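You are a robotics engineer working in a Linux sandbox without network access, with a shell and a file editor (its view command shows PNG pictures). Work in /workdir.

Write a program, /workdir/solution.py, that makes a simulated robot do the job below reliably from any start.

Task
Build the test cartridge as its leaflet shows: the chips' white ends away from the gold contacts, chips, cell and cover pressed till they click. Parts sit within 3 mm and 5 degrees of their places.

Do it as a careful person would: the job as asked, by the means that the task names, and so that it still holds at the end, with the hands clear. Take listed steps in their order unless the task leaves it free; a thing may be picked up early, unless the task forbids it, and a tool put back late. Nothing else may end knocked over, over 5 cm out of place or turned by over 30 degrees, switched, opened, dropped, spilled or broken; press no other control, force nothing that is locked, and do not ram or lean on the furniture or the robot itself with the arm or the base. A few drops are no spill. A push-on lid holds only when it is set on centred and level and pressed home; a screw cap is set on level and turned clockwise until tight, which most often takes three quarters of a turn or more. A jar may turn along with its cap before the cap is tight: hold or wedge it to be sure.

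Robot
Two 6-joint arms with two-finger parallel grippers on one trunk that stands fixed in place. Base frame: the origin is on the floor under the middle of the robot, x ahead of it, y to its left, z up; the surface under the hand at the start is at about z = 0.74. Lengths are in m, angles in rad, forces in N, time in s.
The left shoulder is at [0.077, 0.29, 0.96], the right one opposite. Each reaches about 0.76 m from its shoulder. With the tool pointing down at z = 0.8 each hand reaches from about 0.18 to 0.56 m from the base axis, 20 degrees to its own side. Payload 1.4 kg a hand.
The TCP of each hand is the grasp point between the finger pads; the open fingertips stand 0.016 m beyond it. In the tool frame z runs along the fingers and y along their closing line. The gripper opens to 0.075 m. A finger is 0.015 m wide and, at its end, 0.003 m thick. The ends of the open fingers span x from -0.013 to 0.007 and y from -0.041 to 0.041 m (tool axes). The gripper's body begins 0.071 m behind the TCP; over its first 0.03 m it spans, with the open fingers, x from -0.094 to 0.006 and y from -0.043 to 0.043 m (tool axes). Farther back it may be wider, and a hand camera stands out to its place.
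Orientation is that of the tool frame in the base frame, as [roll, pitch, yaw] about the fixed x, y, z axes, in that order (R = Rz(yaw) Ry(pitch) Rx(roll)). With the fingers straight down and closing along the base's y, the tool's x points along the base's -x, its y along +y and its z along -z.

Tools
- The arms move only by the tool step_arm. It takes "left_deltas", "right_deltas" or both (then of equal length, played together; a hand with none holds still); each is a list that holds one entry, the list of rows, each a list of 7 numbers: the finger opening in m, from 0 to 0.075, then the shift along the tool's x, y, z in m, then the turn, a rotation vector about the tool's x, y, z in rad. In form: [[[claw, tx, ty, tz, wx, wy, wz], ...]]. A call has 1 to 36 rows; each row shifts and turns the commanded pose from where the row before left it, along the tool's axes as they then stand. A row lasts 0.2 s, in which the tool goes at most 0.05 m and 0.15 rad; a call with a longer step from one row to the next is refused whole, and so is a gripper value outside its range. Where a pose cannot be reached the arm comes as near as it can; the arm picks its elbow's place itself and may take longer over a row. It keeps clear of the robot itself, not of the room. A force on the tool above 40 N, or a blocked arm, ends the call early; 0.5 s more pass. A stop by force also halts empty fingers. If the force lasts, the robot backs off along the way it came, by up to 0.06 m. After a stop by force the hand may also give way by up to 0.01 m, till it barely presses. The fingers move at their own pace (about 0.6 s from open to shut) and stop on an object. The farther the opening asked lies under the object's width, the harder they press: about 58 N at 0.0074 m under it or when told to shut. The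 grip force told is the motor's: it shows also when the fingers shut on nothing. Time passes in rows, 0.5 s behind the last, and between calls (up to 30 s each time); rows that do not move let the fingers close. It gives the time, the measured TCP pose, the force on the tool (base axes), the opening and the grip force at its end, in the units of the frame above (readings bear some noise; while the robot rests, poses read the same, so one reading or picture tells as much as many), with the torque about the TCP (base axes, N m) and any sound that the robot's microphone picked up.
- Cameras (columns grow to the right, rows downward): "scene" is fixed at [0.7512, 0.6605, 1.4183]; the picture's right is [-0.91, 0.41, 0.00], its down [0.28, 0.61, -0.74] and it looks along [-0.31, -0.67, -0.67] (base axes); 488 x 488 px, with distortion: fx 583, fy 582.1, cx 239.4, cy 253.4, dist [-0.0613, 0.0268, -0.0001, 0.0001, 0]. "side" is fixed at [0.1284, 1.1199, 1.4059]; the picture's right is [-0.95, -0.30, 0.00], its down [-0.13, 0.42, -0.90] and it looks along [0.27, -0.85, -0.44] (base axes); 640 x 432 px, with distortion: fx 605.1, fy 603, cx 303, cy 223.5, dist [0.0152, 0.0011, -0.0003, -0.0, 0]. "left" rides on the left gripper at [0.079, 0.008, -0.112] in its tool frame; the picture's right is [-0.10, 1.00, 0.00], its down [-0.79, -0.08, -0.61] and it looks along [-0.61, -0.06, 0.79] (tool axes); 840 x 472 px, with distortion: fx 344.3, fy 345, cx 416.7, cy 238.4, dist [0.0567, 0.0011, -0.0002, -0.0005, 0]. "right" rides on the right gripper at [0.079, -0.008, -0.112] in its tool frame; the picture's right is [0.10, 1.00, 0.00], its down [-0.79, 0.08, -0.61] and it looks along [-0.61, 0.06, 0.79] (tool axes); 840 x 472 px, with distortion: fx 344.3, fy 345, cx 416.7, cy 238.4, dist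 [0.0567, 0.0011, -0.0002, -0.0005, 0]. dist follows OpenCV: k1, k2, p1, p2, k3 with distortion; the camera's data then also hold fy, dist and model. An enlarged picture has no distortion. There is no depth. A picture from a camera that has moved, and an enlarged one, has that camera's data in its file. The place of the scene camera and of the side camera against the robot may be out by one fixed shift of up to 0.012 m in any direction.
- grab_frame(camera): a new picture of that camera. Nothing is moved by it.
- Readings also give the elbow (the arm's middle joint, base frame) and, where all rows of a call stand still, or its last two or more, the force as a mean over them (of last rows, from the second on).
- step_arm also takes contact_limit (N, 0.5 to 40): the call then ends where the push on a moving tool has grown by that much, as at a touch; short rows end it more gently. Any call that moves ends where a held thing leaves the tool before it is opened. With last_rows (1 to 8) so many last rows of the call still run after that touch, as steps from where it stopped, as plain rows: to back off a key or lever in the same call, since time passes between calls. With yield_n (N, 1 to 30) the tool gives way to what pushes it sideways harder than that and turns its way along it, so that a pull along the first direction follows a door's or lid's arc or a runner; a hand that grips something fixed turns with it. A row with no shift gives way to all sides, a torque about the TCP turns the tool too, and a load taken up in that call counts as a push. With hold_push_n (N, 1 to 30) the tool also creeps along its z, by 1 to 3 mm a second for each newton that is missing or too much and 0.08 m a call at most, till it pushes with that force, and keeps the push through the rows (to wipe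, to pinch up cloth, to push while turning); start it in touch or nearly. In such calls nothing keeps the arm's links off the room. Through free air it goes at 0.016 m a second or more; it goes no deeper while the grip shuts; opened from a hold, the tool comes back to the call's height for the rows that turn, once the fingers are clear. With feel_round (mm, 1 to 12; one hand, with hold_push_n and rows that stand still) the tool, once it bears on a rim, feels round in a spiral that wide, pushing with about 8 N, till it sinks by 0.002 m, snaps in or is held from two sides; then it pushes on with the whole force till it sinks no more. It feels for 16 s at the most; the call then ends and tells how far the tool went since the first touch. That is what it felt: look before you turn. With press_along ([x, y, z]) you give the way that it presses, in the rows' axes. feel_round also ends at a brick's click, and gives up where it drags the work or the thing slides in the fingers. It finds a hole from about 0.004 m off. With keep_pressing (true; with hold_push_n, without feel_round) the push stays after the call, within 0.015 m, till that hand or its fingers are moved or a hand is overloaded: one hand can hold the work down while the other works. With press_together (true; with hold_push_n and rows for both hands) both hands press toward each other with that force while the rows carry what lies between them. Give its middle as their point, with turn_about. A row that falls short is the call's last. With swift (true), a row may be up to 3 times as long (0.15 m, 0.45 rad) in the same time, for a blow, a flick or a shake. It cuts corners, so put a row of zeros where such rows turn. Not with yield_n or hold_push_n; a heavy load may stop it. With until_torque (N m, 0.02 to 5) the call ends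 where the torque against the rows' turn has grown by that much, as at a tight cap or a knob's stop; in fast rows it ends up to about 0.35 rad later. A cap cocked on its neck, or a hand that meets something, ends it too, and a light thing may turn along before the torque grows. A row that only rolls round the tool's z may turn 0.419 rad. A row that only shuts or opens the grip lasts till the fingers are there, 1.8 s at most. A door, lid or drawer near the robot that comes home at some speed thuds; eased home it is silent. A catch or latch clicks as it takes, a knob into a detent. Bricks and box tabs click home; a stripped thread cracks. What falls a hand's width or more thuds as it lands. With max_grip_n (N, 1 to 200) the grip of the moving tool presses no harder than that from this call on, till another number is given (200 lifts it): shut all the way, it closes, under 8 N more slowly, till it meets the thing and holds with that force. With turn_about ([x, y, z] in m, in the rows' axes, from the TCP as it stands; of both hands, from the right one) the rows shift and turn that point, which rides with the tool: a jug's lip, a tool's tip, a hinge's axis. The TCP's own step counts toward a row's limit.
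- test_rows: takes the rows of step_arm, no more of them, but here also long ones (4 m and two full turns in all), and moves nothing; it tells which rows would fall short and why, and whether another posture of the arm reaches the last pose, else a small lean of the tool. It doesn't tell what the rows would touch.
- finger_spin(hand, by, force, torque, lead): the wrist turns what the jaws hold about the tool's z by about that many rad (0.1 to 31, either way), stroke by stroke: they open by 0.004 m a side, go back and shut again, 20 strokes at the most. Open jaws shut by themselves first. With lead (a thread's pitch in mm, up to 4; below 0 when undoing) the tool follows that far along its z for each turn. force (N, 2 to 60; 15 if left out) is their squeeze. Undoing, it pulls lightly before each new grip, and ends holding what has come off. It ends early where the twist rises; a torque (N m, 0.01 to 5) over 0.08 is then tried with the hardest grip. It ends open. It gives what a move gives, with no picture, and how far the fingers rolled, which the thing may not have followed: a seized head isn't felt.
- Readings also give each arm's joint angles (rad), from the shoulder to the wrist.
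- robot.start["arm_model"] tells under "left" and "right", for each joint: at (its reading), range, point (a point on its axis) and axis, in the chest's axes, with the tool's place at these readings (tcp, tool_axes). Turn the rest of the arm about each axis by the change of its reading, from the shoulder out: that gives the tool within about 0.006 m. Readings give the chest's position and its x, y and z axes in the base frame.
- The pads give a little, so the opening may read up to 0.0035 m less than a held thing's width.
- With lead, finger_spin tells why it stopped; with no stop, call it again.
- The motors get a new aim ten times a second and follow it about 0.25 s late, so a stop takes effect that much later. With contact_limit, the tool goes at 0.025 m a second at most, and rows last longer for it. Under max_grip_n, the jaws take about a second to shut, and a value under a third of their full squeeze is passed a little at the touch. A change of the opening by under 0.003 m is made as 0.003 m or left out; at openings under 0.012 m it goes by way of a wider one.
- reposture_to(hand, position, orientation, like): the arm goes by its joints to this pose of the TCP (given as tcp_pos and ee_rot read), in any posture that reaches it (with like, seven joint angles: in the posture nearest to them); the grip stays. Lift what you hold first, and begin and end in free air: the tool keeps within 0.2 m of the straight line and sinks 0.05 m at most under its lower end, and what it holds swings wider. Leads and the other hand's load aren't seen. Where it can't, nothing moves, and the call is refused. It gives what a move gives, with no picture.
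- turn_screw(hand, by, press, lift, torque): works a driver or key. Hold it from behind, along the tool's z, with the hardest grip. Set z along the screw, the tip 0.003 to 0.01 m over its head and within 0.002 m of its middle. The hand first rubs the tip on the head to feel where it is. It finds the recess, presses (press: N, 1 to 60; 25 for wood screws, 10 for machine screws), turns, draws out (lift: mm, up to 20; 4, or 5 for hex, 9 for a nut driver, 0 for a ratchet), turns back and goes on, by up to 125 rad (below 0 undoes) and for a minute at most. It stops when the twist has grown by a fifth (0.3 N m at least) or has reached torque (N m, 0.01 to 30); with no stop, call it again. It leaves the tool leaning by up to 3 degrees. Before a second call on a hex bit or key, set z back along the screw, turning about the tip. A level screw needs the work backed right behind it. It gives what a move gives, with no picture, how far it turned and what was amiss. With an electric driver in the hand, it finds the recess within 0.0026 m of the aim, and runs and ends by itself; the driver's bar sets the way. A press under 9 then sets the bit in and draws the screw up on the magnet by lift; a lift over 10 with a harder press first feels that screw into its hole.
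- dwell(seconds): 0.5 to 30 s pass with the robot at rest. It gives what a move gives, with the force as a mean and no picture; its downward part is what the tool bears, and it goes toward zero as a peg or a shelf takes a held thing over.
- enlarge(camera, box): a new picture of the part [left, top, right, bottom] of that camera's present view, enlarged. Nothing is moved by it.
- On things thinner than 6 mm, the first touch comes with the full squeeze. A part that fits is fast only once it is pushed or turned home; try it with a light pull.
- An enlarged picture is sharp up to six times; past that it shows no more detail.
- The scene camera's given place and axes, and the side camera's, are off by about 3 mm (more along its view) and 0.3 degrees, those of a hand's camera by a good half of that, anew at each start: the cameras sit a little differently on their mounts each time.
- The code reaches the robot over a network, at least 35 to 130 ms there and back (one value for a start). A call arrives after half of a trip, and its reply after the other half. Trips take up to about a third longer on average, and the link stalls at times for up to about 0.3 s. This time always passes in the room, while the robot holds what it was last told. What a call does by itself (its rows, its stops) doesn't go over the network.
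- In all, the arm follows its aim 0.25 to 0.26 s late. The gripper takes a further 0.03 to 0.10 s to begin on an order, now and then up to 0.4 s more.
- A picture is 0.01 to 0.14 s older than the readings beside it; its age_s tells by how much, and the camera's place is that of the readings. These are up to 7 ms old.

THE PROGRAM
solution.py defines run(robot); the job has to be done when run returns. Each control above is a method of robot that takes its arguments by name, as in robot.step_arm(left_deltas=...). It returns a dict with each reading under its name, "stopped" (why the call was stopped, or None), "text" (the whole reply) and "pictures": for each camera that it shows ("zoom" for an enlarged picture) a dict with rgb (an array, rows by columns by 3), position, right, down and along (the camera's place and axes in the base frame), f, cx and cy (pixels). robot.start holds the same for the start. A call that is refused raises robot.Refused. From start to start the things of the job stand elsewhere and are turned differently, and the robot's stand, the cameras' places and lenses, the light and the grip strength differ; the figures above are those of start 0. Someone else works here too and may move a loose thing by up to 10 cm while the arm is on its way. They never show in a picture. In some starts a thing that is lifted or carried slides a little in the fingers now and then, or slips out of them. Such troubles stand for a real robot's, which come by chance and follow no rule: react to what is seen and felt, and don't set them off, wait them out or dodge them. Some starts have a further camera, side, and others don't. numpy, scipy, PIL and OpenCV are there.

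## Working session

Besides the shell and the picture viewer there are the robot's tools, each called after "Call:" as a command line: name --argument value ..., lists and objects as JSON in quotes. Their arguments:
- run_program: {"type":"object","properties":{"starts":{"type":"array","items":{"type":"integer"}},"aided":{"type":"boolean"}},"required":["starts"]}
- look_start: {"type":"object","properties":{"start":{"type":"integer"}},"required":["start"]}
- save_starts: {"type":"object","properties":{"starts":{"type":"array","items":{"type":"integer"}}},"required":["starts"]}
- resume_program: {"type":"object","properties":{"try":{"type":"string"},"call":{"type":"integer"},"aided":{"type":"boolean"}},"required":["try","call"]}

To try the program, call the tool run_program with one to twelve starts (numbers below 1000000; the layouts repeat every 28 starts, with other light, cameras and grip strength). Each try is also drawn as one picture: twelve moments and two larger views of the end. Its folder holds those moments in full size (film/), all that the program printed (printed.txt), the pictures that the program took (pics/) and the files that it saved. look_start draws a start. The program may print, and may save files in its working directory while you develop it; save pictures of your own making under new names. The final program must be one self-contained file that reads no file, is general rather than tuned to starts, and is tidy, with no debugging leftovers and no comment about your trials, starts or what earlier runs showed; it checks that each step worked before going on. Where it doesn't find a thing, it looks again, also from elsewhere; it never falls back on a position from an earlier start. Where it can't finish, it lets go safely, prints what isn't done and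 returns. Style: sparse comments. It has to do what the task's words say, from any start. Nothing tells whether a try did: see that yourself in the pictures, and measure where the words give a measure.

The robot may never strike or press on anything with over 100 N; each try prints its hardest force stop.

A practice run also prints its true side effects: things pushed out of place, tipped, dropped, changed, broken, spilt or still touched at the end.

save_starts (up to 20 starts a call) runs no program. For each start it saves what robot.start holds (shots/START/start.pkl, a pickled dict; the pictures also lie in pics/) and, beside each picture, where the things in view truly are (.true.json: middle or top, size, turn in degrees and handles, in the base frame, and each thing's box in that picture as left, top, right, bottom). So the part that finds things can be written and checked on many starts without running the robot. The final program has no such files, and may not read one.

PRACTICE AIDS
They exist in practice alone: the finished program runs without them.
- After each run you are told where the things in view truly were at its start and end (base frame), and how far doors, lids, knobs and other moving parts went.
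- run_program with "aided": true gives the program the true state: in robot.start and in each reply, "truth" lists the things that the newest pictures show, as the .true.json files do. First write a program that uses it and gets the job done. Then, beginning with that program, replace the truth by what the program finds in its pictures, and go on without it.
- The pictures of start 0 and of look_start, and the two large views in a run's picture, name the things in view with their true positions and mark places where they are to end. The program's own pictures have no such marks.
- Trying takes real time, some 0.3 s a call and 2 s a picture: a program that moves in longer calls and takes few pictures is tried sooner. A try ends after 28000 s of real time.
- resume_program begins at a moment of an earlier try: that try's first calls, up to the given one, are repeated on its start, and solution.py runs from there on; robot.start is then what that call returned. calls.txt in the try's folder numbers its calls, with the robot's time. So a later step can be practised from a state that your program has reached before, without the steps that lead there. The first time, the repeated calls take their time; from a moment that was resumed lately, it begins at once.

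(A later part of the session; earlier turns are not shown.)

```bash
cd /workdir && wc -l src/*.py && cat build.sh && cat src/a_geom.py src/c_parts.py
```

```text
  158 src/a_geom.py
  325 src/b_vision.py
  260 src/c_parts.py
  175 src/d_arm.py
  291 src/e_scene.py
  188 src/f_plan.py
  398 src/g_build.py
 1795 total
#!/bin/bash
# build.sh [final | extra tail file]: makes solution.py
cd /workdir
cat src/[a-y]_*.py > solution.py
[ "$1" = final ] || cat dev/dbg.py $1 >> solution.py
python -c "import ast;ast.parse(open('solution.py').read())" && wc -l solution.py
"""Builds the test cartridge: board, three big chips, logic chip, coin cell, cover.

Lengths are in mm inside this file. Every thing has a small polygon model; fitting these
models to the edges in the pictures tells where the things and the hands truly are.
"""
import itertools
import re

import cv2
import numpy as np
from scipy.spatial import cKDTree
from scipy.spatial.transform import Rotation

DEG = np.pi / 180
HANDS = {"left": 1, "right": -1}


# ---------------------------------------------------------------- poses

def pose(R=None, p=(0, 0, 0)):
    T = np.eye(4)
    if R is not None:
        T[:3, :3] = R
    T[:3, 3] = p
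    return T


def shift(x=0, y=0, z=0):
    return pose(p=(x, y, z))


def rot(v):
    return cv2.Rodrigues(np.asarray(v, float))[0]


def turn(x=0, y=0, z=0):
    return pose(rot(np.array([x, y, z]) * DEG))


def rotvec(T):
    return Rotation.from_matrix(T[:3, :3]).as_rotvec()


def inv(T):
    return pose(T[:3, :3].T, -T[:3, :3].T @ T[:3, 3])


def apply(T, P):
    return np.asarray(P, float) @ T[:3, :3].T + T[:3, 3]


def nudged(T, d):
    """T shifted by d[:3] and turned about its own origin by d[3:] degrees, in outer axes."""
    return pose(rot(np.asarray(d[3:]) * DEG) @ T[:3, :3], T[:3, 3] + d[:3])


def gap(A, B):
    """The nudge that takes A to B."""
    return np.r_[B[:3, 3] - A[:3, 3], rotvec(B @ inv(A)) / DEG]


def norm(v):
    return float(np.linalg.norm(v))


def heading(T):
    return np.arctan2(T[1, 0] - T[0, 1], T[0, 0] + T[1, 1]) / DEG


def tilt(T):
    return np.arccos(np.clip(T[2, 2], -1, 1)) / DEG


def tool_pose(p, yaw=0, lean=0):
    """Fingers down, closing level; a positive lean points them away from the hand's camera."""
    return shift(*p) @ turn(z=yaw) @ turn(y=180 - lean)


def between(A, B, step, angle):
    d = gap(A, B)
    n = max(1, int(np.ceil(max(norm(d[:3]) / step, norm(d[3:]) / angle))))
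    return [nudged(A, d * k / n) for k in range(1, n + 1)]


# ---------------------------------------------------------------- boxes

def lattice(box, step):
    """Points through a box (x0, x1, y0, y1, z0, z1), its corners among them."""
    axes = [np.linspace(a, b, int(np.ceil((b - a) / step)) + 1) for a, b in np.reshape(box, (3, 2))]
    return np.array(list(itertools.product(*axes)))


def solids_at(T, boxes):
    return [(inv(T @ shift(*(b[::2] + b[1::2]) / 2)), (b[1::2] - b[::2]) / 2)
            for b in np.array(boxes, float)]


def clearance(clouds, solids):
    """How far each cloud of points stays from the solids. A gap in height counts 2.5 times."""
    P = np.moveaxis(clouds, -1, 0).reshape(3, -1).astype("f4")
    least = np.full(P.shape[1], 99, "f4")
    for T, half in solids:
        x, y, z = np.abs(T[:3, :3].astype("f4") @ P + T[:3, 3:].astype("f4")) - half[:, None].astype("f4")
        least = np.minimum(least, np.maximum(np.maximum(x, y), 2.5 * z))
    return least.reshape(clouds.shape[:-1]).min(-1)


# ---------------------------------------------------------------- arm kinematics

JOINT_LOW = np.array([-2.583, -1.536, 0.035, -1.536, 0.035, -2.059])
JOINT_HIGH = np.array([3.019, 2.059, 3.054, 1.536, 3.107, 2.059])
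JOINT_ZERO = np.array([0, 0, np.pi / 2, np.pi / 2, np.pi / 2, 0])
WRIST = np.array([-44, 0, -166.3, 1])  # in the tool's frame


def forward(hand, q):
    """The tool's pose, and a point and the axis of each joint."""
    s = HANDS[hand]
    points = np.array([[60, 0, 960], [80, 0, 960], [80, 0, 1224], [325, 0, 1284],
                       [325, 0, 1210], [325, 0, 1210]]) + [0, 300.0 * s, 0]
    axes = np.array([[0, 0, -s], [0, 1, 0], [0, 1, 0], [0, 1, 0], [s, 0, 0], [0, 0, s]], float)
    T, P, A = np.eye(4), [], []
    for p, a, angle in zip(points, axes, q - JOINT_ZERO):
        P.append(apply(T, p))
        A.append(T[:3, :3] @ a)
        R = rot(a * angle)
        T = T @ pose(R, p - R @ p)
    return T @ tool_pose((281, 300 * s, 1043.7)), np.array(P), np.array(A)


def joints_for(hand, T):
    """Joint angles for one tool pose or a stack of them; NaN where it is out of reach."""
    s = HANDS[hand]
    x, y, z = T[..., :3, 0], T[..., :3, 1], T[..., :3, 2]
    w = T[..., :3, :] @ WRIST - [60, 300 * s, 960]
    swing = np.arctan2(w[..., 1], w[..., 0])
    across = np.stack([-np.sin(swing), np.cos(swing), 0 * swing], -1)
    pitch = np.arctan2(-z[..., 0] * np.cos(swing) - z[..., 1] * np.sin(swing), -z[..., 2])
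    side = np.arcsin(np.clip((z * across).sum(-1), -1, 1))
    spin = np.arctan2(-(x * across).sum(-1), (y * across).sum(-1))
    out = np.hypot(w[..., 0], w[..., 1]) - 20 + 74 * np.sin(pitch)
    up = w[..., 2] + 74 * np.cos(pitch)
    upper, fore = 264, np.hypot(245, 60)
    c = (out ** 2 + up ** 2 - upper ** 2 - fore ** 2) / (2 * upper * fore)
    bend = np.arccos(np.where(np.abs(c) < 1, c, np.nan))
    q2 = np.arctan2(out, up) - np.arctan2(fore * np.sin(bend), upper + fore * np.cos(bend))
    q3 = bend + np.arctan2(60, 245)
    q4 = (pitch - q2 - q3) % (2 * np.pi) - np.pi
    return np.stack([-s * swing, q2, q3, q4, np.pi / 2 + s * side, s * spin], -1)


def ease(hand, T):
    """How far (rad) the arm stays from its joint limits and from being stretched out."""
    q = joints_for(hand, T)
    room = np.minimum(q - JOINT_LOW, JOINT_HIGH - q).min(-1)
    return np.nan_to_num(np.minimum(room, 0.6 * (q[..., 2] - 0.5)), nan=-1)


# ---------------------------------------------------------------- the kit and its parts
# A part's origin is the middle of its underside. Built in, its x points away from the contacts.

BLACK, WHITE, GREY, TIN = (28, 22, 20), (240, 235, 225), (150, 145, 140), Shape.METAL
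MAT, WOOD, PINK, GREEN = (85, 130, 165), (215, 160, 85), (225, 120, 130), (25, 135, 55)
GOLD, CREAM, SLATE = (235, 180, 50), (225, 215, 195), (105, 100, 100)
LABELS = {"program chip": (215, 30, 15), "picture chip": (235, 190, 25),
          "memory chip": (20, 80, 200)}
SIDES = (-1, 1)
QUADRANTS = list(itertools.product(SIDES, SIDES))
TABLE, LEAFLET_FOOT = -11, 125  # in the kit's frame: a height, and a distance behind its middle
FOAMS = [(-44.8, 124.8 + 54.9 * k, 18.7, 11.1) for k in range(3)] + [(-45, -125, 13.7, 7.3)]
SOCKETS = [(45 - 23 * k, 19, 10.27, 7.62, 14) for k in range(3)] + [(-19.5, 13.9, 6.42, 3.81, 10)]


def kit_shape():
    s = Shape()
    s.patch(-900, 900, -1500, 1500, TABLE, (200, 195, 185), 0.001)
    s.box(-100, 100, -280, 280, TABLE + 0.5, -1.3, (190, 145, 75), 0.3)
    s.box(-99.7, 99.7, -279.7, 279.7, -1.3, 0, MAT, 1)
    s.patch(-96.6, -85.4, -48.2, 48.2, 0.1, WHITE)
    for x, y, length, width in FOAMS:
        s.box(x - length, x + length, y - width, y + width, 0, 12.1, PINK, 0.7)
        for row in np.array(SIDES) * (width - 3.48):
            s.patch(x + 1.4 - length, x - 1.4 + length, y + row - 0.8, y + row + 0.8, 12.12, (50, 10, 12))
    s.loft(ring(-45, -195, 9.6, 0, 16), ring(-45, -195, 9.6, 10, 16), PINK)
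    for a, b in QUADRANTS:
        s.box(a * 29.4 - 15, a * 36.4 - 15, b * 48.3, b * 62.35, 0, 2.44, WOOD, 0.7)
        s.box(a * 15.4 - 15, a * 36.4 - 15, b * 62.35, b * 69.4, 0, 2.44, WOOD, 0.7)
    for b in SIDES:
        s.box(28, 68, 185 + b * 25, 185 + b * 35, 0, 12, WOOD, 0.1)
    return s.done()


def shell_shape():
    s = Shape()
    s.box(-29, 29, -62, 62, 0, 2.76, GREY)
    rim = [rect(-x, x, -y, y, z) for x, y, z in (
        (26.4, 59.4, 2.76), (26.4, 59.4, 4.8), (25.7, 58.75, 7.15), (24.6, 57.6, 7.15),
        (24.6, 57.6, 2.76))]
    for low, high, weight in zip(rim, rim[1:], (0.3, 0.3, 0.5, 0.3)):
        s.walls(low, high, GREY, weight)
    for x, y in ((4, 33), (4, -10), (10, -42), (-19, 52), (-19, -52)):
        s.loft(ring(x, y, 4.2, 2.76), ring(x, y, 4.2, 7), GREY)
    for y in (-52, 52):
        s.walls(ring(-19, y, 2.23, 7), ring(-19, y, 2.23, 10.2), GREY)
        s.loft(ring(-19, y, 2.23, 10.2), ring(-19, y, 1.4, 13.2), GREY)
    return s.done()


def board_shape():
    s, floor, top = Shape(), 1.67, 7.33
    s.box(-25, 25, -58, 58, 0, floor, GREEN, 0.7)
    for y in (-52, 52):
        s.face(ring(-19, y, 2.55, floor + 0.02, 16), (20, 45, 60), 0.5)
    for y in range(-42, 43, 3):
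        s.patch(-24.9, -18, y - 1.08, y + 1.08, floor + 0.03, GOLD, 0.3)
    for y, length, width, row, pins in SOCKETS:
        m = length - 0.77
        s.walls(*(rect(4 - length, 4 + length, y - width, y + width, z) for z in (floor, top)), SLATE)
        s.patch(4 - m, 4 + m, y - row + 1.33, y + row - 1.33, top, SLATE, 0.5)
        for d in SIDES:
            c = y + d * row
            s.patch(4 + d * m, 4 + d * length, y - width, y + width, top, SLATE, 0.5)
            s.patch(4 - m, 4 + m, c + d * 1.33, y + d * width, top, SLATE, 0.5)
            neck, foot = (rect(4.84 - m, 3.16 + m, c - 0.49, c + 0.49, z)
                          for z in (top - 0.84, floor + 0.05))
            s.walls(rect(4 - m, 4 + m, c - 1.33, c + 1.33, top), neck, (85, 80, 80), 0.3)
            s.walls(neck, foot, BLACK)
            s.face(foot, BLACK)
            for x in 4 + (np.arange(pins) - (pins - 1) / 2) * 2.54:
                s.patch(x - 0.67, x + 0.67, c + d * 1.48, c + d * 2.32, top + 0.03, (215, 205, 190))
    s.loft(ring(6, -42, 13.6, floor, 20), ring(6, -42, 13.6, 4.1, 20), CREAM)
    s.face(ring(6, -42, 4, 4.12, 20), GOLD)
    for angle in (55, 125, -55, -125):
        tab = [apply(shift(6, -42) @ turn(z=angle), rect(r, 15.05, -3.05, 3.05, z))
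               for r, z in ((12.46, floor), (12.46, 6.14), (13.47, 7.69))]
        s.walls(tab[0], tab[1], CREAM, 0.3)
        s.loft(tab[1], tab[2], CREAM, 0.3)
    return s.done()


def chip_shape(label, length, width, row, pins):
    s = Shape()
    s.box(-length, length, -width, width, 5.6, 9.6, BLACK, 0.8)
    s.patch(length - 6.75, length - 0.6, 0.35 - width, width - 0.35, 9.98, WHITE)
    if label:
        s.patch(-17.45, 10.24, -6.82, 6.82, 9.98, label)
    for x, d in itertools.product((np.arange(pins) - (pins - 1) / 2) * 2.54, SIDES):
        s.box(x - 0.75, x + 0.75, d * (row - 0.6), d * (row + 0.3), 5.17, 7.73, TIN, 0.4)
        s.box(x - 0.33, x + 0.33, d * (row - 0.29), d * (row + 0.29), 0, 5.17, TIN, 0.15)
    return s.done()


def cell_shape():
    s = Shape()
    s.walls(ring(0, 0, 12.3, 0.1, 32), ring(0, 0, 12.3, 4.65, 32), (90, 115, 135), 0.05)
    s.face(ring(0, 0, 12.3, 4.65, 32), (205, 200, 190))
    s.face(ring(0, 0, 12.3, 0.1, 32)[::-1], (205, 200, 190))
    s.patch(-4.55, 4.55, -0.84, 0.84, 5.03, (55, 48, 45))
    s.patch(-0.84, 0.84, -4.55, 4.55, 5.04, (55, 48, 45))
    return s.done()


def cover_shape():
    s = Shape()
    s.box(-29, 29, -62, 62, 10, 19.1, GREY, 0.7)
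    s.box(27, 29, -62, 62, 0, 10, GREY, 0.3)
    for d in SIDES:
        s.box(-29, 27, d * 60, d * 62, 0, 10, GREY, 0.3)
        s.box(-29, -27, d * 48, d * 60, 0, 10, GREY, 0.3)
    s.patch(-16.9, -7, -48, 48, 19.66, BLACK)
    bars = [(20, 30, 200), (220, 25, 20), (220, 25, 200), (25, 200, 35), (25, 205, 205),
            (230, 220, 25), WHITE]
    for y, colour in zip(np.arange(7) * 96 / 7 - 48, bars):
        s.patch(-7, 23, y, y + 96 / 7, 19.66, colour)
    return s.done()


KIT = kit_shape()
KIT_BOXES = [(-900, 900, -1500, 1500, -200, TABLE), (-100, 100, -280, 280, -50, 0),
             (-54.6, -35.4, -204.6, -185.4, -50, 10), (28, 68, 150, 160, -50, 12),
             (28, 68, 210, 220, -50, 12), (-51.4, 21.4, 48.3, 69.4, -50, 2.44),
             (-51.4, 21.4, -69.4, -48.3, -50, 2.44),
             *[(x - a, x + a, y - b, y + b, -50, 12.1) for x, y, a, b in FOAMS]]


# ---------------------------------------------------------------- the gripper

FINGER = np.array([(-94, 6.5, 32, -66), (-32.1, 6.5, 12.5, -25), (-26.6, 6, 7.66, -12.4),
                   (-5.9, 6.15, 2.75, 14.55)])  # sections: x from, x to, thickness, z
TIP = 15.5
EYE = np.array([79.0, 0, -112])


def finger_shape(d, weight):
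    s = Shape()
    sections = [rect(x0, x1, 0, d * thick, z) for x0, x1, thick, z in FINGER]
    s.walls(sections[0], sections[1], BLACK, 0)
    s.walls(sections[1], sections[2], BLACK, weight)
    s.loft(sections[2], sections[3], BLACK, weight)
    return s.done()


def palm_shape():
    s = Shape()
    s.box(-94, 8, -70, 70, -101, -62, BLACK, 0)
    return s.done()


def finger_points():
    points = []
    for z in (TIP, 14, 12, 9.5, 6.5, 3, -1, -6, -12, -19, -27, -38, -52, -66):
        x0, x1, thick = (np.interp(z, FINGER[:, 3], FINGER[:, k]) for k in range(3))
        points += itertools.product(np.linspace(x0, x1, 7), (0, thick), [z])
    return np.array(points)


PALM = palm_shape()
FINGERS = {(d, weight): finger_shape(d, weight) for d in SIDES for weight in (0, 1)}
HAND_POINTS = np.vstack([finger_points(), finger_points() * [1, -1, 1],
                         lattice((-94, 8, -45, 45, -101, -66), 35),
                         lattice((62, 96, -22, 22, -128, -96), 22),
                         lattice((-80, 10, -45, 45, -210, -130), 45)])
HAND_SPREAD = np.zeros_like(HAND_POINTS)
HAND_SPREAD[:2 * len(finger_points()), 1] = np.repeat([0.5, -0.5], len(finger_points()))


def finger_bodies(T, width, weight=0):
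    return [(FINGERS[d, weight], T @ shift(y=d * width / 2)) for d in SIDES]


def hand_points(tools, widths):
    """Points all over the gripper, for one tool pose and opening or for stacks of them."""
    P = HAND_POINTS + np.multiply.outer(widths, HAND_SPREAD)
    return P @ np.swapaxes(tools[..., :3, :3], -1, -2) + tools[..., None, :3, 3]


def pad_pose(lean, band):
    """The leaning tool whose lowest band of pad is centred over the origin and just reaches it."""
    x, z = np.meshgrid(np.arange(-27, 6.3, 0.25), np.arange(TIP, -12, -0.25))
    on_pad = x >= np.interp(z, FINGER[:, 3], FINGER[:, 0])
    T = tool_pose((0, 0, 0), 0, lean)
    P = apply(T, np.c_[x[on_pad], 0 * x[on_pad], z[on_pad]])
    low = P[:, 2].min()
    return shift(-P[P[:, 2] < low + band, 0].mean(), 0, -low) @ T


PADS, TIPS = ([pad_pose(lean, band) for lean in range(-35, 46, 5)] for band in (3.5, 0.3))


# ---------------------------------------------------------------- kinds of parts

UPRIGHT, UPSIDE_DOWN = [(0, 0)], [(180, 0)]
LEANING = [(25, 0), (-25, 0), (0, 20), (0, -20), (100, 0), (-100, 0)]
LEANING_OVER = [(155, 0), (180, 20), (115, 0), (90, 0)]


class Kind:
    """A sort of part.

    boxes: the room it takes. jaws: where it can be pinched, each (middle, yaw of the faces,
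    width, cost). seat: its place, in the part that it goes on. hover: the height over that place
    at which it is clear. proud: how high it stays until it is pressed. presses: how the fingers
    may stand on it for that, each (yaw, opening). rests: the rolls and pitches that it may lie
    in, likely ones first. homes: its places in the kit.
    """

    DEPTHS = ((4.4, 0), (2.6, 0.3), (1.4, 0.6), (0, 2))

    def __init__(self, name, shape, boxes, jaws, on, seat, hover, proud=0.0, presses=(),
                 rests=(UPRIGHT, UPSIDE_DOWN), homes=()):
        self.name, self.shape, self.boxes, self.on, self.seat = name, shape, boxes, on, seat
        self.hover, self.proud, self.presses = hover, proud, presses
        self.rests, self.homes = rests, homes
        low, high = np.min(boxes, 0)[::2], np.max(boxes, 0)[1::2]
        self.bounds = np.c_[low, high].ravel()
        self.corners = lattice(self.bounds, 1000)
        self.middle, self.radius, self.top = (low + high) / 2, norm(high - low) / 2, high[2]
        grips = [(shift(*middle) @ turn(z=yaw) @ turn(y=side) @ turn(z=flip) @ shift(z=-depth) @ pad,
                  width, cost + shallow)
                 for middle, yaw, width, cost in jaws for side in (0, 90, 180, 270)
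                 for flip in (0, 180) for depth, shallow in self.DEPTHS for pad in PADS]
        self.grips, self.widths, self.costs = map(np.array, zip(*grips))


def big_chip(name, label, y, rests):
    jaws = [((0, 0, 7.6), 90, 36.5, 0), ((0, 0, 7.6), 0, 15.8, 0),
            ((8, 0, 7.6), 0, 15.8, 1), ((-8, 0, 7.6), 0, 15.8, 1)]
    return Kind(name, chip_shape(label, 18.25, 7.14, 7.62, 14), [(-18.25, 18.25, -7.9, 7.9, 0, 10)],
                jaws, BOARD, shift(4, y, 1.9), 7.5, 3.4, [(90, 22)], rests)


SHELL = Kind("bottom shell", shell_shape(),
             [(-29, 29, -62, 62, 0, 2.76), (-26.4, 26.4, 57.6, 59.4, 0, 7.15),
              (-26.4, 26.4, -59.4, -57.6, 0, 7.15), (24.6, 26.4, -59.4, 59.4, 0, 7.15),
              (-26.4, -24.6, -59.4, 59.4, 0, 7.15), (-21.3, -16.7, 49.7, 54.3, 0, 13.2),
              (-21.3, -16.7, -54.3, -49.7, 0, 13.2)],
             [((0, 0, 2.4), 90, 58, 0)], None, shift(-15, 0, 0), 6, homes=[shift(-15, 0, 0)])
BOARD = Kind("board", board_shape(),
             [(-25, 25, -58, 58, 0, 1.67), (-15, 23, -11.3, 55.3, 0, 7.33),
              (-9.9, 17.9, -25.9, -13.1, 0, 7.33), (-7.6, 19.6, -55.6, -28.4, 0, 4.1),
              (-5.1, 17.1, -33.5, -27.9, 0, 7.69), (-5.1, 17.1, -56.1, -50.5, 0, 7.69)],
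             [((4, -1, 5.6), 90, 38, 0), ((0, 0, 0.8), 90, 50, 4)], SHELL, shift(z=7), 9.5,
             homes=[shift(48, 185, 12)])
BIG_CHIPS = [big_chip(name, label, socket[0], (UPRIGHT, LEANING))
             for (name, label), socket in zip(LABELS.items(), SOCKETS)]
UNREAD_CHIP = big_chip("big chip", None, SOCKETS[1][0], (UPSIDE_DOWN, LEANING_OVER))
LOGIC_CHIP = Kind("logic chip", chip_shape(None, 13.19, 3.34, 3.81, 10),
                  [(-13.2, 13.2, -4.1, 4.1, 0, 10)],
                  [((0, 0, 7.6), 0, 8.2, 0), ((0, 0, 7.6), 90, 26.4, 0)], BOARD, shift(4, -19.5, 1.9),
                  7.5, 3.4, [(90, 14)], (UPRIGHT + UPSIDE_DOWN, LEANING + LEANING_OVER),
                  [shift(-45, -125, 6.8)])
CELL = Kind("coin cell", cell_shape(), [(-12.3, 12.3, -12.3, 12.3, 0, 5)],
            [((0, 0, 2.4), yaw, 24.6, 0) for yaw in (0, 45, 90, 135)], BOARD, shift(6, -42, 4.1),
            6, 1, [(yaw, 12) for yaw in range(0, 180, 30)], homes=[shift(-45, -195, 10)])
COVER = Kind("cover", cover_shape(), [(-29, 29, -62, 62, 0, 19.6)],
             [((0, y, 12.4), 90, 58, abs(y) / 25) for y in (0, -25, 25)], SHELL, shift(z=2.76), 8, 1,
             [(0, 50), (90, 30)])
STEPS = [[SHELL], [BOARD], BIG_CHIPS, [LOGIC_CHIP], [CELL], [COVER]]
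```

```bash
cd /workdir && cat src/d_arm.py
```

```text
# ---------------------------------------------------------------- the robot

class Link:
    """The robot's controls and its latest readings."""

    def __init__(self, robot):
        self.robot, self.readings, self.clicks = robot, dict(robot.start), 0

    def call(self, control, **arguments):
        reply = getattr(self.robot, control)(**arguments)
        self.readings.update(reply)
        self.clicks += bool(re.search("heard:.*(snap|click)", reply["text"]))
        return reply


class Camera:
    def __init__(self, link, name):
        self.link, self.name = link, name
        self.lens = link.robot.start["pictures"][name]
        self.first = Picture.of(self.lens)

    def shoot(self, T, focus=None):
        """A picture from pose T: all of the view, or enlarged round the points in focus."""
        if focus is None:
            shot = self.link.call("grab_frame", camera=self.name)["pictures"][self.name]
        else:
            C = apply(inv(T), focus)
            xy = (C[:, :2] / np.maximum(C[:, 2:], 20)).clip(-1.5, 1.5)
            if self.lens.get("dist") is not None:
                xy *= 1 + self.lens["dist"][0] * (xy ** 2).sum(1, keepdims=True)
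            uv = xy * self.lens["f"] + [self.lens["cx"], self.lens["cy"]]
            size = np.array([self.first.w, self.first.h])
            half = size / 2 * np.clip((np.ptp(uv, axis=0) / size).max(), 1 / 6, 0.99)
            middle = ((uv.min(0) + uv.max(0)) / 2).clip(half, size - half)
            box = np.r_[middle - half, middle + half].round(1).tolist()
            shot = self.link.call("enlarge", camera=self.name, box=box)["pictures"]["zoom"]
        pic = Picture.of(shot)
        pic.T, pic.camera = T, self.name
        return pic


class ArmError:
    """A Gaussian process over the arm's postures for how far the tool is from its reading."""

    PLAY = 0.12

    def __init__(self, hand):
        self.hand, self.sightings = hand, []

    def features(self, T):
        q = joints_for(self.hand, T)
        if np.isnan(q).any():
            q = joints_for(self.hand, shift(*(0.1 * ([60, 300 * HANDS[self.hand], 960] - T[:3, 3]))) @ T)
        q = np.nan_to_num(q)
        _, points, axes = forward(self.hand, q)
        J = np.c_[np.cross(axes, T[:3, 3] - points) * DEG, axes].T
        lever = np.linalg.norm(T[:2, 3] - points[:, :2], axis=1) / 400
        tool = np.kron(np.diag([2.0, 2.0]), T[:3, :3])
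        frame = np.diag([8, 8, 4, 0.3, 0.3, 0.6])
        frame[:2, 5] = np.array([-T[1, 3], T[0, 3] - 500]) * 0.6 * DEG
        return q, J, np.c_[0.7 * J, 0.7 * (J * lever)[:, 1:4], tool, frame]

    @staticmethod
    def kernel(a, b):
        near = np.exp(-0.5 * ((a[0] - b[0]) ** 2).sum() / 0.7 ** 2)
        return a[2] @ b[2].T + near * 0.25 ** 2 * a[1] @ b[1].T

    def learn(self, read, true, cov):
        f = self.features(read)
        noise = cov + self.PLAY ** 2 * f[1] @ f[1].T + variance(0.2, 0.2, 0.05, 0.05)
        kept = [s for s in self.sightings if norm(s[0][0] - f[0]) > 0.08
                or np.trace(s[2]) < 0.5 * np.trace(noise)]
        self.sightings = kept[-29:] + [(f, gap(read, true), noise)]
        self.inverse = np.linalg.inv(np.block([
            [self.kernel(a[0], b[0]) + a[2] * (a is b) for b in self.sightings] for a in self.sightings]))

    def at(self, T):
        """The error to expect at the reading T, and its covariance."""
        f = self.features(T)
        cov = self.kernel(f, f) + self.PLAY ** 2 * f[1] @ f[1].T
        if not self.sightings:
            return np.zeros(6), cov
        K = np.hstack([self.kernel(f, s[0]) for s in self.sightings])
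        gain = K @ self.inverse
        return gain @ np.concatenate([s[1] for s in self.sightings]), cov - gain @ K.T


class Arm:
    """T is where the tool truly is, as far as known; aim is the pose last commanded."""

    def __init__(self, link, hand):
        self.link, self.hand = link, hand
        self.camera, self.error = Camera(link, hand), ArmError(hand)
        self.aim = self.T = self.read()
        self.claw = self.width()
        self.mount = inv(self.T) @ self.camera.first.T
        self.drift = np.zeros(3)

    def reading(self, name):
        return self.link.readings[f"{self.hand}_{name}"]

    def read(self):
        R = Rotation.from_euler("xyz", self.reading("ee_rot")).as_matrix()
        return pose(R, np.array(self.reading("tcp_pos")) * 1000)

    def width(self):
        return self.reading("gripper_width") * 1000

    def calibrate(self):
        """Finds how the camera sits on the hand from the fingertips in its picture."""
        pic = self.camera.shoot(self.mount, lattice((-8, 8, -48, 48, -20, 20), 100))
        fit = fit_pose([pic], finger_bodies(np.eye(4), self.width(), 1), np.eye(4),
                       variance(1.6, 1.6, 0.1, 0.1), [], (5, 2, 1, 0.5))
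        if fit.sure():
            self.mount = inv(fit.T) @ self.mount

    def ease(self, T):
        return ease(self.hand, shift(*-self.drift) @ T)

    def doubt(self):
        return self.error.at(self.read())[1]

    def seen_at(self, T, cov):
        self.error.learn(self.read(), T, cov)
        self.T = T
        self.drift = self.error.at(tool_pose((500, 100 * HANDS[self.hand], 800), 0, 20))[0][:3]

    def reading_for(self, T):
        return nudged(T, -self.error.at(nudged(T, -self.error.at(T)[0]))[0])

    def follow(self, path, claw=None, **options):
        """Moves through true poses, one a row."""
        self.claw = self.claw if claw is None else claw
        first, last = gap(self.T, self.aim), gap(path[-1], self.reading_for(path[-1]))
        aims = [nudged(T, first + (last - first) * (k + 1) / len(path)) for k, T in enumerate(path)]
        return self.command(aims, **options)

    def settle(self, aim, back):
        """Comes to an aim from the same side each time, so that the joints' play repeats."""
        x, y = aim[:2, 3] - [60, 300 * HANDS[self.hand]]
        aside = np.array([-y, x, 0]) * 4 / np.hypot(x, y) + [0, 0, 3]
        start = shift(*back) @ aim
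        rise = [shift(*back) @ self.aim] if gap(self.aim, start)[:3] @ back > 0 else []
        return self.command(rise + [shift(*aside) @ start, start, start, aim])

    def push(self, d, steps=1, **options):
        return self.command([shift(*np.multiply(d, (k + 1) / steps)) @ self.aim for k in range(steps)],
                            **options)

    def command(self, aims, **options):
        rows, before = [], self.read()
        play = gap(before, self.T) - self.error.at(before)[0]
        for target in aims:
            for T in between(self.aim, target, 48, 8.3):
                d = inv(self.aim) @ T
                step = np.r_[(d[:3, 3] / 1000).round(4), rotvec(d).round(3)]
                rows.append([round(float(np.clip(self.claw, 0, 75)) / 1000, 4), *step.tolist()])
                self.aim = self.aim @ pose(rot(step[3:]), step[:3] * 1000)
        for k in range(0, len(rows), 36):
            reply = self.link.call("step_arm", **{f"{self.hand}_deltas": [rows[k:k + 36]]}, **options)
            if reply["stopped"]:
                self.aim = self.read()
                break
        play *= np.exp(-(norm(gap(before, self.read())[:3]) / 25) ** 2)
        self.T = nudged(self.read(), self.error.at(self.read())[0] + play)
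        return reply

    def go(self, T, claw=None, step=25, **options):
        return self.follow(between(self.T, T, step, 7), claw, **options)

    def grip(self, claw, **options):
        self.claw = claw
        return self.command([self.aim], **options)
```

```bash
cd /workdir && cat src/g_build.py
```

```text
# ---------------------------------------------------------------- building

class Trouble(Exception):
    """A step did not work; the build recovers and tries again."""


class Builder:
    SPOTS = [(510, 140), (510, -130), (600, 260), (380, 30), (600, -120), (430, 380), (420, -330),
             (600, 400), (600, 50), (330, 250)]  # looked at in turn, they show the bench within reach
    GRIP_FORCE = 25
    PRESS_FORCES = (22, 30, 36)

    def __init__(self, robot):
        self.link = Link(robot)
        self.scene = Scene(self.link)
        self.plan = Planner(self.scene)
        self.arms, self.parked, self.lost_at = self.scene.arms, set(), []

    # ---- moving

    def other(self, arm):
        return next(a for a in self.arms.values() if a is not arm)

    def load(self, arm):
        return next((p for p in self.scene.parts if p.arm is arm), None)

    def check(self, arm, reply):
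        part = self.load(arm)
        if part and arm.width() < 3:
            raise Trouble(f"the {part.kind.name} slipped out of the fingers")
        if reply["stopped"]:
            raise Trouble(reply["stopped"])

    def raised(self, arm, T):
        """T, or so much higher that the gripper and its load pass over everything."""
        P, part = hand_points(T, arm.width()), self.load(arm)
        if part:
            P = np.vstack([P, apply(T @ part.held, part.kind.corners)])
        return shift(z=max(0, Scene.TABLE_HEIGHT + 46 - P[:, 2].min())) @ T

    def travel(self, arm, T, claw=None):
        """Up, across by the joints so that the wrist turns the way it can, and down."""
        self.parked.discard(arm)
        start, end = self.raised(arm, arm.T), self.raised(arm, T)
        q0, q1 = joints_for(arm.hand, start), joints_for(arm.hand, end)
        step = 30 if self.load(arm) else 42
        if np.isnan(q0 + q1).any():
            across = between(start, end, step, 7)
        else:
            rows = np.ceil(1.3 * max(norm(gap(start, end)[:3]) / step, norm(q1 - q0) / 0.14)) + 1
            share = (1 - np.cos(np.linspace(0, np.pi, int(rows) + 1)[1:])) / 2
            share = 0.5 * share + 0.5 * np.arange(1, rows + 1) / rows
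            across = [self.raised(arm, forward(arm.hand, q0 + (q1 - q0) * s)[0]) for s in share]
        path = between(arm.T, start, 20, 7) + across + between(end, T, 20, 7)
        self.check(arm, arm.follow(path, claw))

    def park(self, arm):
        if arm not in self.parked:
            self.travel(arm, tool_pose((280, 410 * HANDS[arm.hand], 950)))
            self.parked.add(arm)

    def take_turn(self, hand):
        self.park(self.other(self.arms[hand]))
        return self.arms[hand]

    def home(self, arm, now, target, marks, back, tolerance, observe):
        """Corrects the arm until the marks of the pose now() lie on those of target().

        Gives how far it is still out along back, the way it came from.
        """
        aim = shift(z=0.8) @ arm.reading_for(target() @ inv(now()) @ arm.T)
        for attempt in range(9):
            self.check(arm, arm.settle(aim, 7 * back))
            observe()
            off = apply(now(), marks) - apply(target(), marks)
            along = off @ back
            aside = np.linalg.norm(off - np.outer(along, back), axis=1).max()
            if aside < tolerance * (1 + 0.1 * attempt) and abs(along.mean()) < 3 and np.ptp(along) < 1.8:
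                return along.mean()
            gain = 0.75 if attempt else 1
            aim = nudged(now(), gain * gap(now(), target())) @ inv(now()) @ arm.aim
        raise Trouble("the hand does not come to its place")

    # ---- looking

    def prepare(self):
        for arm in self.arms.values():
            self.park(arm)
            arm.calibrate()
        self.scene.find_kit(Picture.of(self.link.call("grab_frame", camera="scene")["pictures"]["scene"]))
        for spot in self.SPOTS:
            if self.scene.kit is None:
                arm = self.view(spot, 400)
                self.scene.find_kit(arm.camera.shoot(arm.T @ arm.mount))
        if self.scene.kit is None:
            raise Trouble("the kit is not to be seen")

    def view(self, spot, distance):
        hand, T = viewpoint((*spot[:2], Scene.TABLE_HEIGHT), distance)
        arm = self.take_turn(hand)
        self.travel(arm, T, 0)
        return arm

    def survey(self, kinds, patience=3):
        """Looks from one place after another until these kinds are found."""
        views = [(spot, 300) for spot in self.lost_at] + [(spot, 460) for spot in self.SPOTS]
        self.lost_at = []
        for spot, distance in views:
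            if not self.scene.missing(kinds):
                break
            self.scene.search(self.view(spot, distance), sum(STEPS, []), patience)

    def forget(self, part):
        self.lost_at.append(part.middle())
        self.scene.parts.remove(part)

    def observe(self, arm, part, spread=2, turning=4, at_work=False):
        """A close look at a part and, at_work, at its seat too."""
        also = [Part(part.kind, self.scene.seat(part.kind)).around(10)] if at_work else []
        pic = self.scene.look(arm, np.vstack([part.around(2 + 2 * spread), *also]), at_work)
        if not self.scene.find(part, pic, spread, turning):
            pic = self.scene.look(arm, np.vstack([part.around(18), *also]), at_work)
            if not self.scene.find(part, pic, 6, 14):
                if not part.arm:
                    self.forget(part)
                raise Trouble(f"the {part.kind.name} is not where it was")
        return pic

    def misfit(self, part):
        """How far the part's corners are from their places: sideways, and its middle in height."""
        seat = self.scene.seat(part.kind)
        off = apply(inv(seat) @ part.T, part.kind.corners) - part.kind.corners
        low = part.kind.corners[:, 2] == 0
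        return np.linalg.norm(off[low, :2], axis=1).max(), off[:, 2].mean(), tilt(inv(seat) @ part.T)

    def entered(self, part):
        aside, high, slant = self.misfit(part)
        return part.kind is not UNREAD_CHIP and aside < 2.2 and high < part.kind.proud + 1.7 and slant < 18

    def seated(self, part):
        aside, high, slant = self.misfit(part)
        return aside < 2.2 and high < 1.1 and slant < 3

    # ---- handling

    def close_on(self, arm, part, grip, back):
        """From a little way off along back: lines the open fingers up, moves in and grips."""
        G, width = part.kind.grips[grip], part.kind.widths[grip]
        P = hand_points(part.T @ G, width + Planner.SPARE_TO_TAKE)
        clear = (apply(part.T, part.kind.corners) @ back).max() - (P @ back).min() + 3
        solids = self.scene.solids(part)
        hover = next((h for h in clear + np.arange(0, 24, 4) if clearance(P + h * back, solids) > 5), clear)
        marks = lattice((-6, 6, -width / 2, width / 2, TIP, TIP), 100)
        out = self.home(arm, lambda: arm.T, lambda: shift(*hover * back) @ part.T @ G, marks, back, 1.2,
                        lambda: self.observe(arm, part))
        arm.push(-(hover + out) * back, 2)
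        for _ in range(2):
            self.observe(arm, part, 1.2, 3)
            off = gap(arm.T, part.T @ G)[:3]
            if abs(off @ back) < 1.0:
                break
            arm.push(off @ back * back)
        if norm(off) > 4:
            raise Trouble(f"the fingers do not get round the {part.kind.name}")
        arm.grip(0, max_grip_n=self.GRIP_FORCE)
        if not width - 4.5 < arm.width() < width + 1.5:
            arm.grip(max(width, arm.width()) + 6)
            raise Trouble(f"the fingers missed the {part.kind.name}")

    def pick(self, part):
        chosen = None
        for _ in range(4):
            costs = self.plan.pick(part)
            hand = min(costs, key=lambda h: costs[h].min())
            if not np.isfinite(costs[hand].min()):
                self.forget(part)
                raise Trouble(f"there is no way to take the {part.kind.name}")
            if chosen and costs[chosen[0]][chosen[1]] < costs[hand].min() + 1.2:
                break
            chosen = hand, costs[hand].argmin()
            arm, grip = self.take_turn(hand), chosen[1]
            self.travel(arm, self.raised(arm, shift(z=28) @ part.T @ part.kind.grips[grip]),
                        part.kind.widths[grip] + Planner.SPARE_TO_TAKE)
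            self.scene.look(arm)
            pic = self.observe(arm, part, 5, 8)
            if part.kind in BIG_CHIPS + [UNREAD_CHIP] and label_in_sight(part.T, pic):
                self.scene.read_chip(part, pic, 1.2, 3)
        back = self.way_up(part.T @ part.kind.grips[grip])
        self.close_on(arm, part, grip, back)
        part.put(part.T, arm)
        self.check(arm, arm.push(16 * back, 2))
        self.observe(arm, part, 2.5, 6)

    @staticmethod
    def way_up(tool):
        """Upward, as far as that lies in the plane of the pads."""
        up = np.array([0, 0, 1]) - tool[2, 1] * tool[:3, 1]
        return up / norm(up)

    def let_go(self, arm, back, spare=Planner.SPARE_TO_LEAVE):
        part = self.load(arm)
        if part:
            part.put(part.T)
        arm.grip(arm.width() + 1 + spare)
        arm.push(back, 2)

    def lay_down(self, part, place):
        arm = part.arm
        self.travel(arm, shift(z=22) @ place @ inv(part.held))
        self.scene.look(arm)
        self.observe(arm, part, 2.5, 6)
        self.check(arm, arm.go(shift(z=6) @ place @ inv(part.held)))
        self.scene.look(arm)
        arm.push([0, 0, place[2, 3] - part.T[2, 3] - 2.5], 4)
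        self.let_go(arm, 18 * self.way_up(arm.T))
        part.put(shift(z=place[2, 3] - part.T[2, 3]) @ part.T)
        self.observe(arm, part, 4, 8)

    def hand_over(self, part):
        """Turns a part over by passing it from hand to hand."""
        giver, taker = part.arm, self.other(part.arm)
        for _ in range(3):
            place, grip = self.plan.meeting(part, taker.hand)
            if place is None:
                raise Trouble(f"there is no way to turn the {part.kind.name} over")
            self.park(taker)
            self.travel(giver, place @ inv(part.held))
            self.observe(giver, part, 2.5, 6)
            self.travel(taker, part.T @ part.kind.grips[grip] @ shift(z=-75),
                        part.kind.widths[grip] + Planner.SPARE_TO_TAKE)
            self.check(taker, taker.go(part.T @ part.kind.grips[grip] @ shift(z=-45)))
            self.scene.look(taker)
            tool = part.T @ part.kind.grips[grip]
            if part.kind in BIG_CHIPS + [UNREAD_CHIP]:
                if not self.scene.read_chip(part, self.scene.enlarged(taker, part.around(18)), 6, 8):
                    raise Trouble("the chip's label cannot be read")
            else:
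                self.observe(taker, part, 6, 8)
            costs = self.plan.taking_grips(part, taker.hand)
            change = np.abs(part.T @ part.kind.grips - tool)
            change = change[:, :3, :3].sum((1, 2)) + change[:, :3, 3].sum(1) / 60
            grip = (costs + 4 * change).argmin()
            if change[grip] < 1 and costs[grip] < costs.min() + 2.5:
                break
            self.check(taker, taker.go(taker.T @ shift(z=-35)))
        else:
            raise Trouble("the hands do not meet")
        self.close_on(taker, part, grip, -(part.T @ part.kind.grips[grip])[:3, 2])
        part.put(part.T, taker)
        self.let_go(giver, -70 * giver.T[:3, 2], 12)
        self.park(giver)
        self.observe(taker, part, 3, 8)

    def fetch(self, part):
        """Ends with the part held in a way that suits its seat."""
        for _ in range(3):
            self.pick(part)
            for turned in (False, True):
                direct = self.plan.seat_cost(part.arm.hand, part, self.plan.present_grip(part))[0]
                if part.kind is UNREAD_CHIP:
                    direct = np.inf
                if direct < Planner.REGRIP + 1:
                    return
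                detour, place = self.plan.place_to_lay(part)
                if direct < detour + Planner.REGRIP + 1:
                    return
                if np.isfinite(detour):
                    self.lay_down(part, place)
                    break
                if turned or part.held[2, 2] < -0.3:
                    raise Trouble(f"the {part.kind.name} is badly held")
                self.hand_over(part)
        raise Trouble(f"no grip on the {part.kind.name} suits its place")

    def insert(self, part):
        arm, kind = part.arm, part.kind
        up = np.array([0, 0, 1.0])

        def above():
            return shift(z=kind.hover) @ self.scene.seat(kind)

        def observe(spread=2):
            if not self.observe(arm, part, spread, 2 * spread, True).anchored:
                raise Trouble(f"the place for the {kind.name} is not to be seen")

        self.travel(arm, shift(z=16) @ above() @ inv(part.held))
        self.scene.look(arm)
        observe(3)
        for _ in range(3):
            out = self.home(arm, lambda: part.T, above, kind.corners[kind.corners[:, 2] == 0], up, 0.5, observe)
            arm.push(-(kind.hover + out - kind.proud + 2.5) * up, 4)
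            observe()
            if self.entered(part):
                self.let_go(arm, 16 * self.way_up(arm.T))
                self.observe(arm, part, 2, 8, True)
                return arm
            self.check(arm, arm.push((kind.hover + 6) * up, 2))
        raise Trouble(f"the {kind.name} does not go in")

    def press(self, part, last):
        """Presses on the part with both fingertips till it clicks."""
        hand, tool, opening = self.plan.press(part, last)
        arm, up = self.take_turn(hand), np.array([0, 0, 1.0])
        height = part.kind.proud + 6
        self.travel(arm, shift(z=height + 10) @ tool, opening)
        self.scene.look(arm)
        for force in self.PRESS_FORCES:
            self.home(arm, lambda: arm.T, lambda: shift(z=height) @ tool, [[0, 0, TIP]], up, 1.0,
                      lambda: self.scene.look(arm, part.around(14), True))
            arm.push(-(height + force) * up, 12, contact_limit=force)
            self.check(arm, arm.go(shift(z=height + 12) @ tool))
            self.observe(arm, part, 2, 6, True)
            if self.seated(part) and self.link.clicks or not self.entered(part):
                break

    def install(self, part):
        arm = self.view(part.middle(), 220) if self.entered(part) else None
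        if arm:
            self.scene.look(arm)
            self.observe(arm, part, 3, 8, True)
        self.link.clicks = 0
        if not self.entered(part):
            self.fetch(part)
            arm = self.insert(part)
        if part.kind.presses and self.entered(part):
            self.press(part, arm)
        if not self.seated(part):
            raise Trouble(f"the {part.kind.name} does not sit in its place")
        seat = self.scene.seat(part.kind)
        off = inv(seat) @ part.T
        part.put(seat @ shift(*off[:2, 3]) @ turn(z=heading(off)))
        part.built = True

    def recover(self):
        """Lays down what is still held and lifts both hands clear."""
        for arm in sorted(self.arms.values(), key=lambda a: self.load(a) is not None):
            part = self.load(arm)
            if part and arm.width() < 3:
                self.forget(part)
            if arm in self.parked:
                continue
            arm.push(-25 * arm.T[:3, 2] if arm.T[2, 2] > -0.6 else 20 * self.way_up(arm.T), 2)
            if self.load(arm):
                self.set_aside(part)
            else:
                self.park(arm)

    def set_aside(self, part):
        arm = part.arm
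        rests = [turn(y=pitch) @ turn(x=roll) for roll, pitch in UPRIGHT + UPSIDE_DOWN]
        cost, place = min((self.plan.place_to_lay(part, rest) for rest in rests), key=lambda o: o[0])
        if np.isfinite(cost):
            self.travel(arm, shift(z=25) @ place @ inv(part.held))
        arm.push([0, 0, -(part.middle()[2] - Scene.TABLE_HEIGHT + 10)], 20, contact_limit=12)
        self.let_go(arm, 25 * self.way_up(arm.T), 10)
        self.forget(part)

    def next_part(self, kinds):
        """The part of this step that is easiest to fetch."""
        self.survey(kinds, 5)
        todo = [p for p in self.scene.parts if not p.built
                and (p.kind in kinds or p.kind is UNREAD_CHIP and kinds is BIG_CHIPS)]
        if not todo:
            raise Trouble(f"the {self.scene.missing(kinds)[0].name} is not to be found")
        if len(todo) == 1:
            return todo[0]
        return min(todo, key=lambda p: -1 if self.entered(p) else min(map(np.min, self.plan.pick(p).values())))

    def unbuilt(self, kinds):
        return [kind for kind in kinds if not any(p.built and p.kind is kind for p in self.scene.parts)]

    def build(self):
        self.prepare()
        self.survey(sum(STEPS, []))
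        for kinds in STEPS:
            troubles = 0
            while self.unbuilt(kinds):
                try:
                    self.install(self.next_part(kinds))
                except Trouble as trouble:
                    print("Trouble:", trouble)
                    troubles += 1
                    if troubles > 4 + 2 * len(kinds):
                        raise
                    self.recover()


def run(robot):
    builder = Builder(robot)
    try:
        builder.build()
    except (Trouble, robot.Refused) as trouble:
        print("Giving up:", trouble)
    builder.recover()
    for arm in builder.arms.values():
        builder.park(arm)
    left = builder.unbuilt(sum(STEPS, []))
    print("Not fitted: " + ", ".join(kind.name for kind in left) if left else "The cartridge is built.")
```

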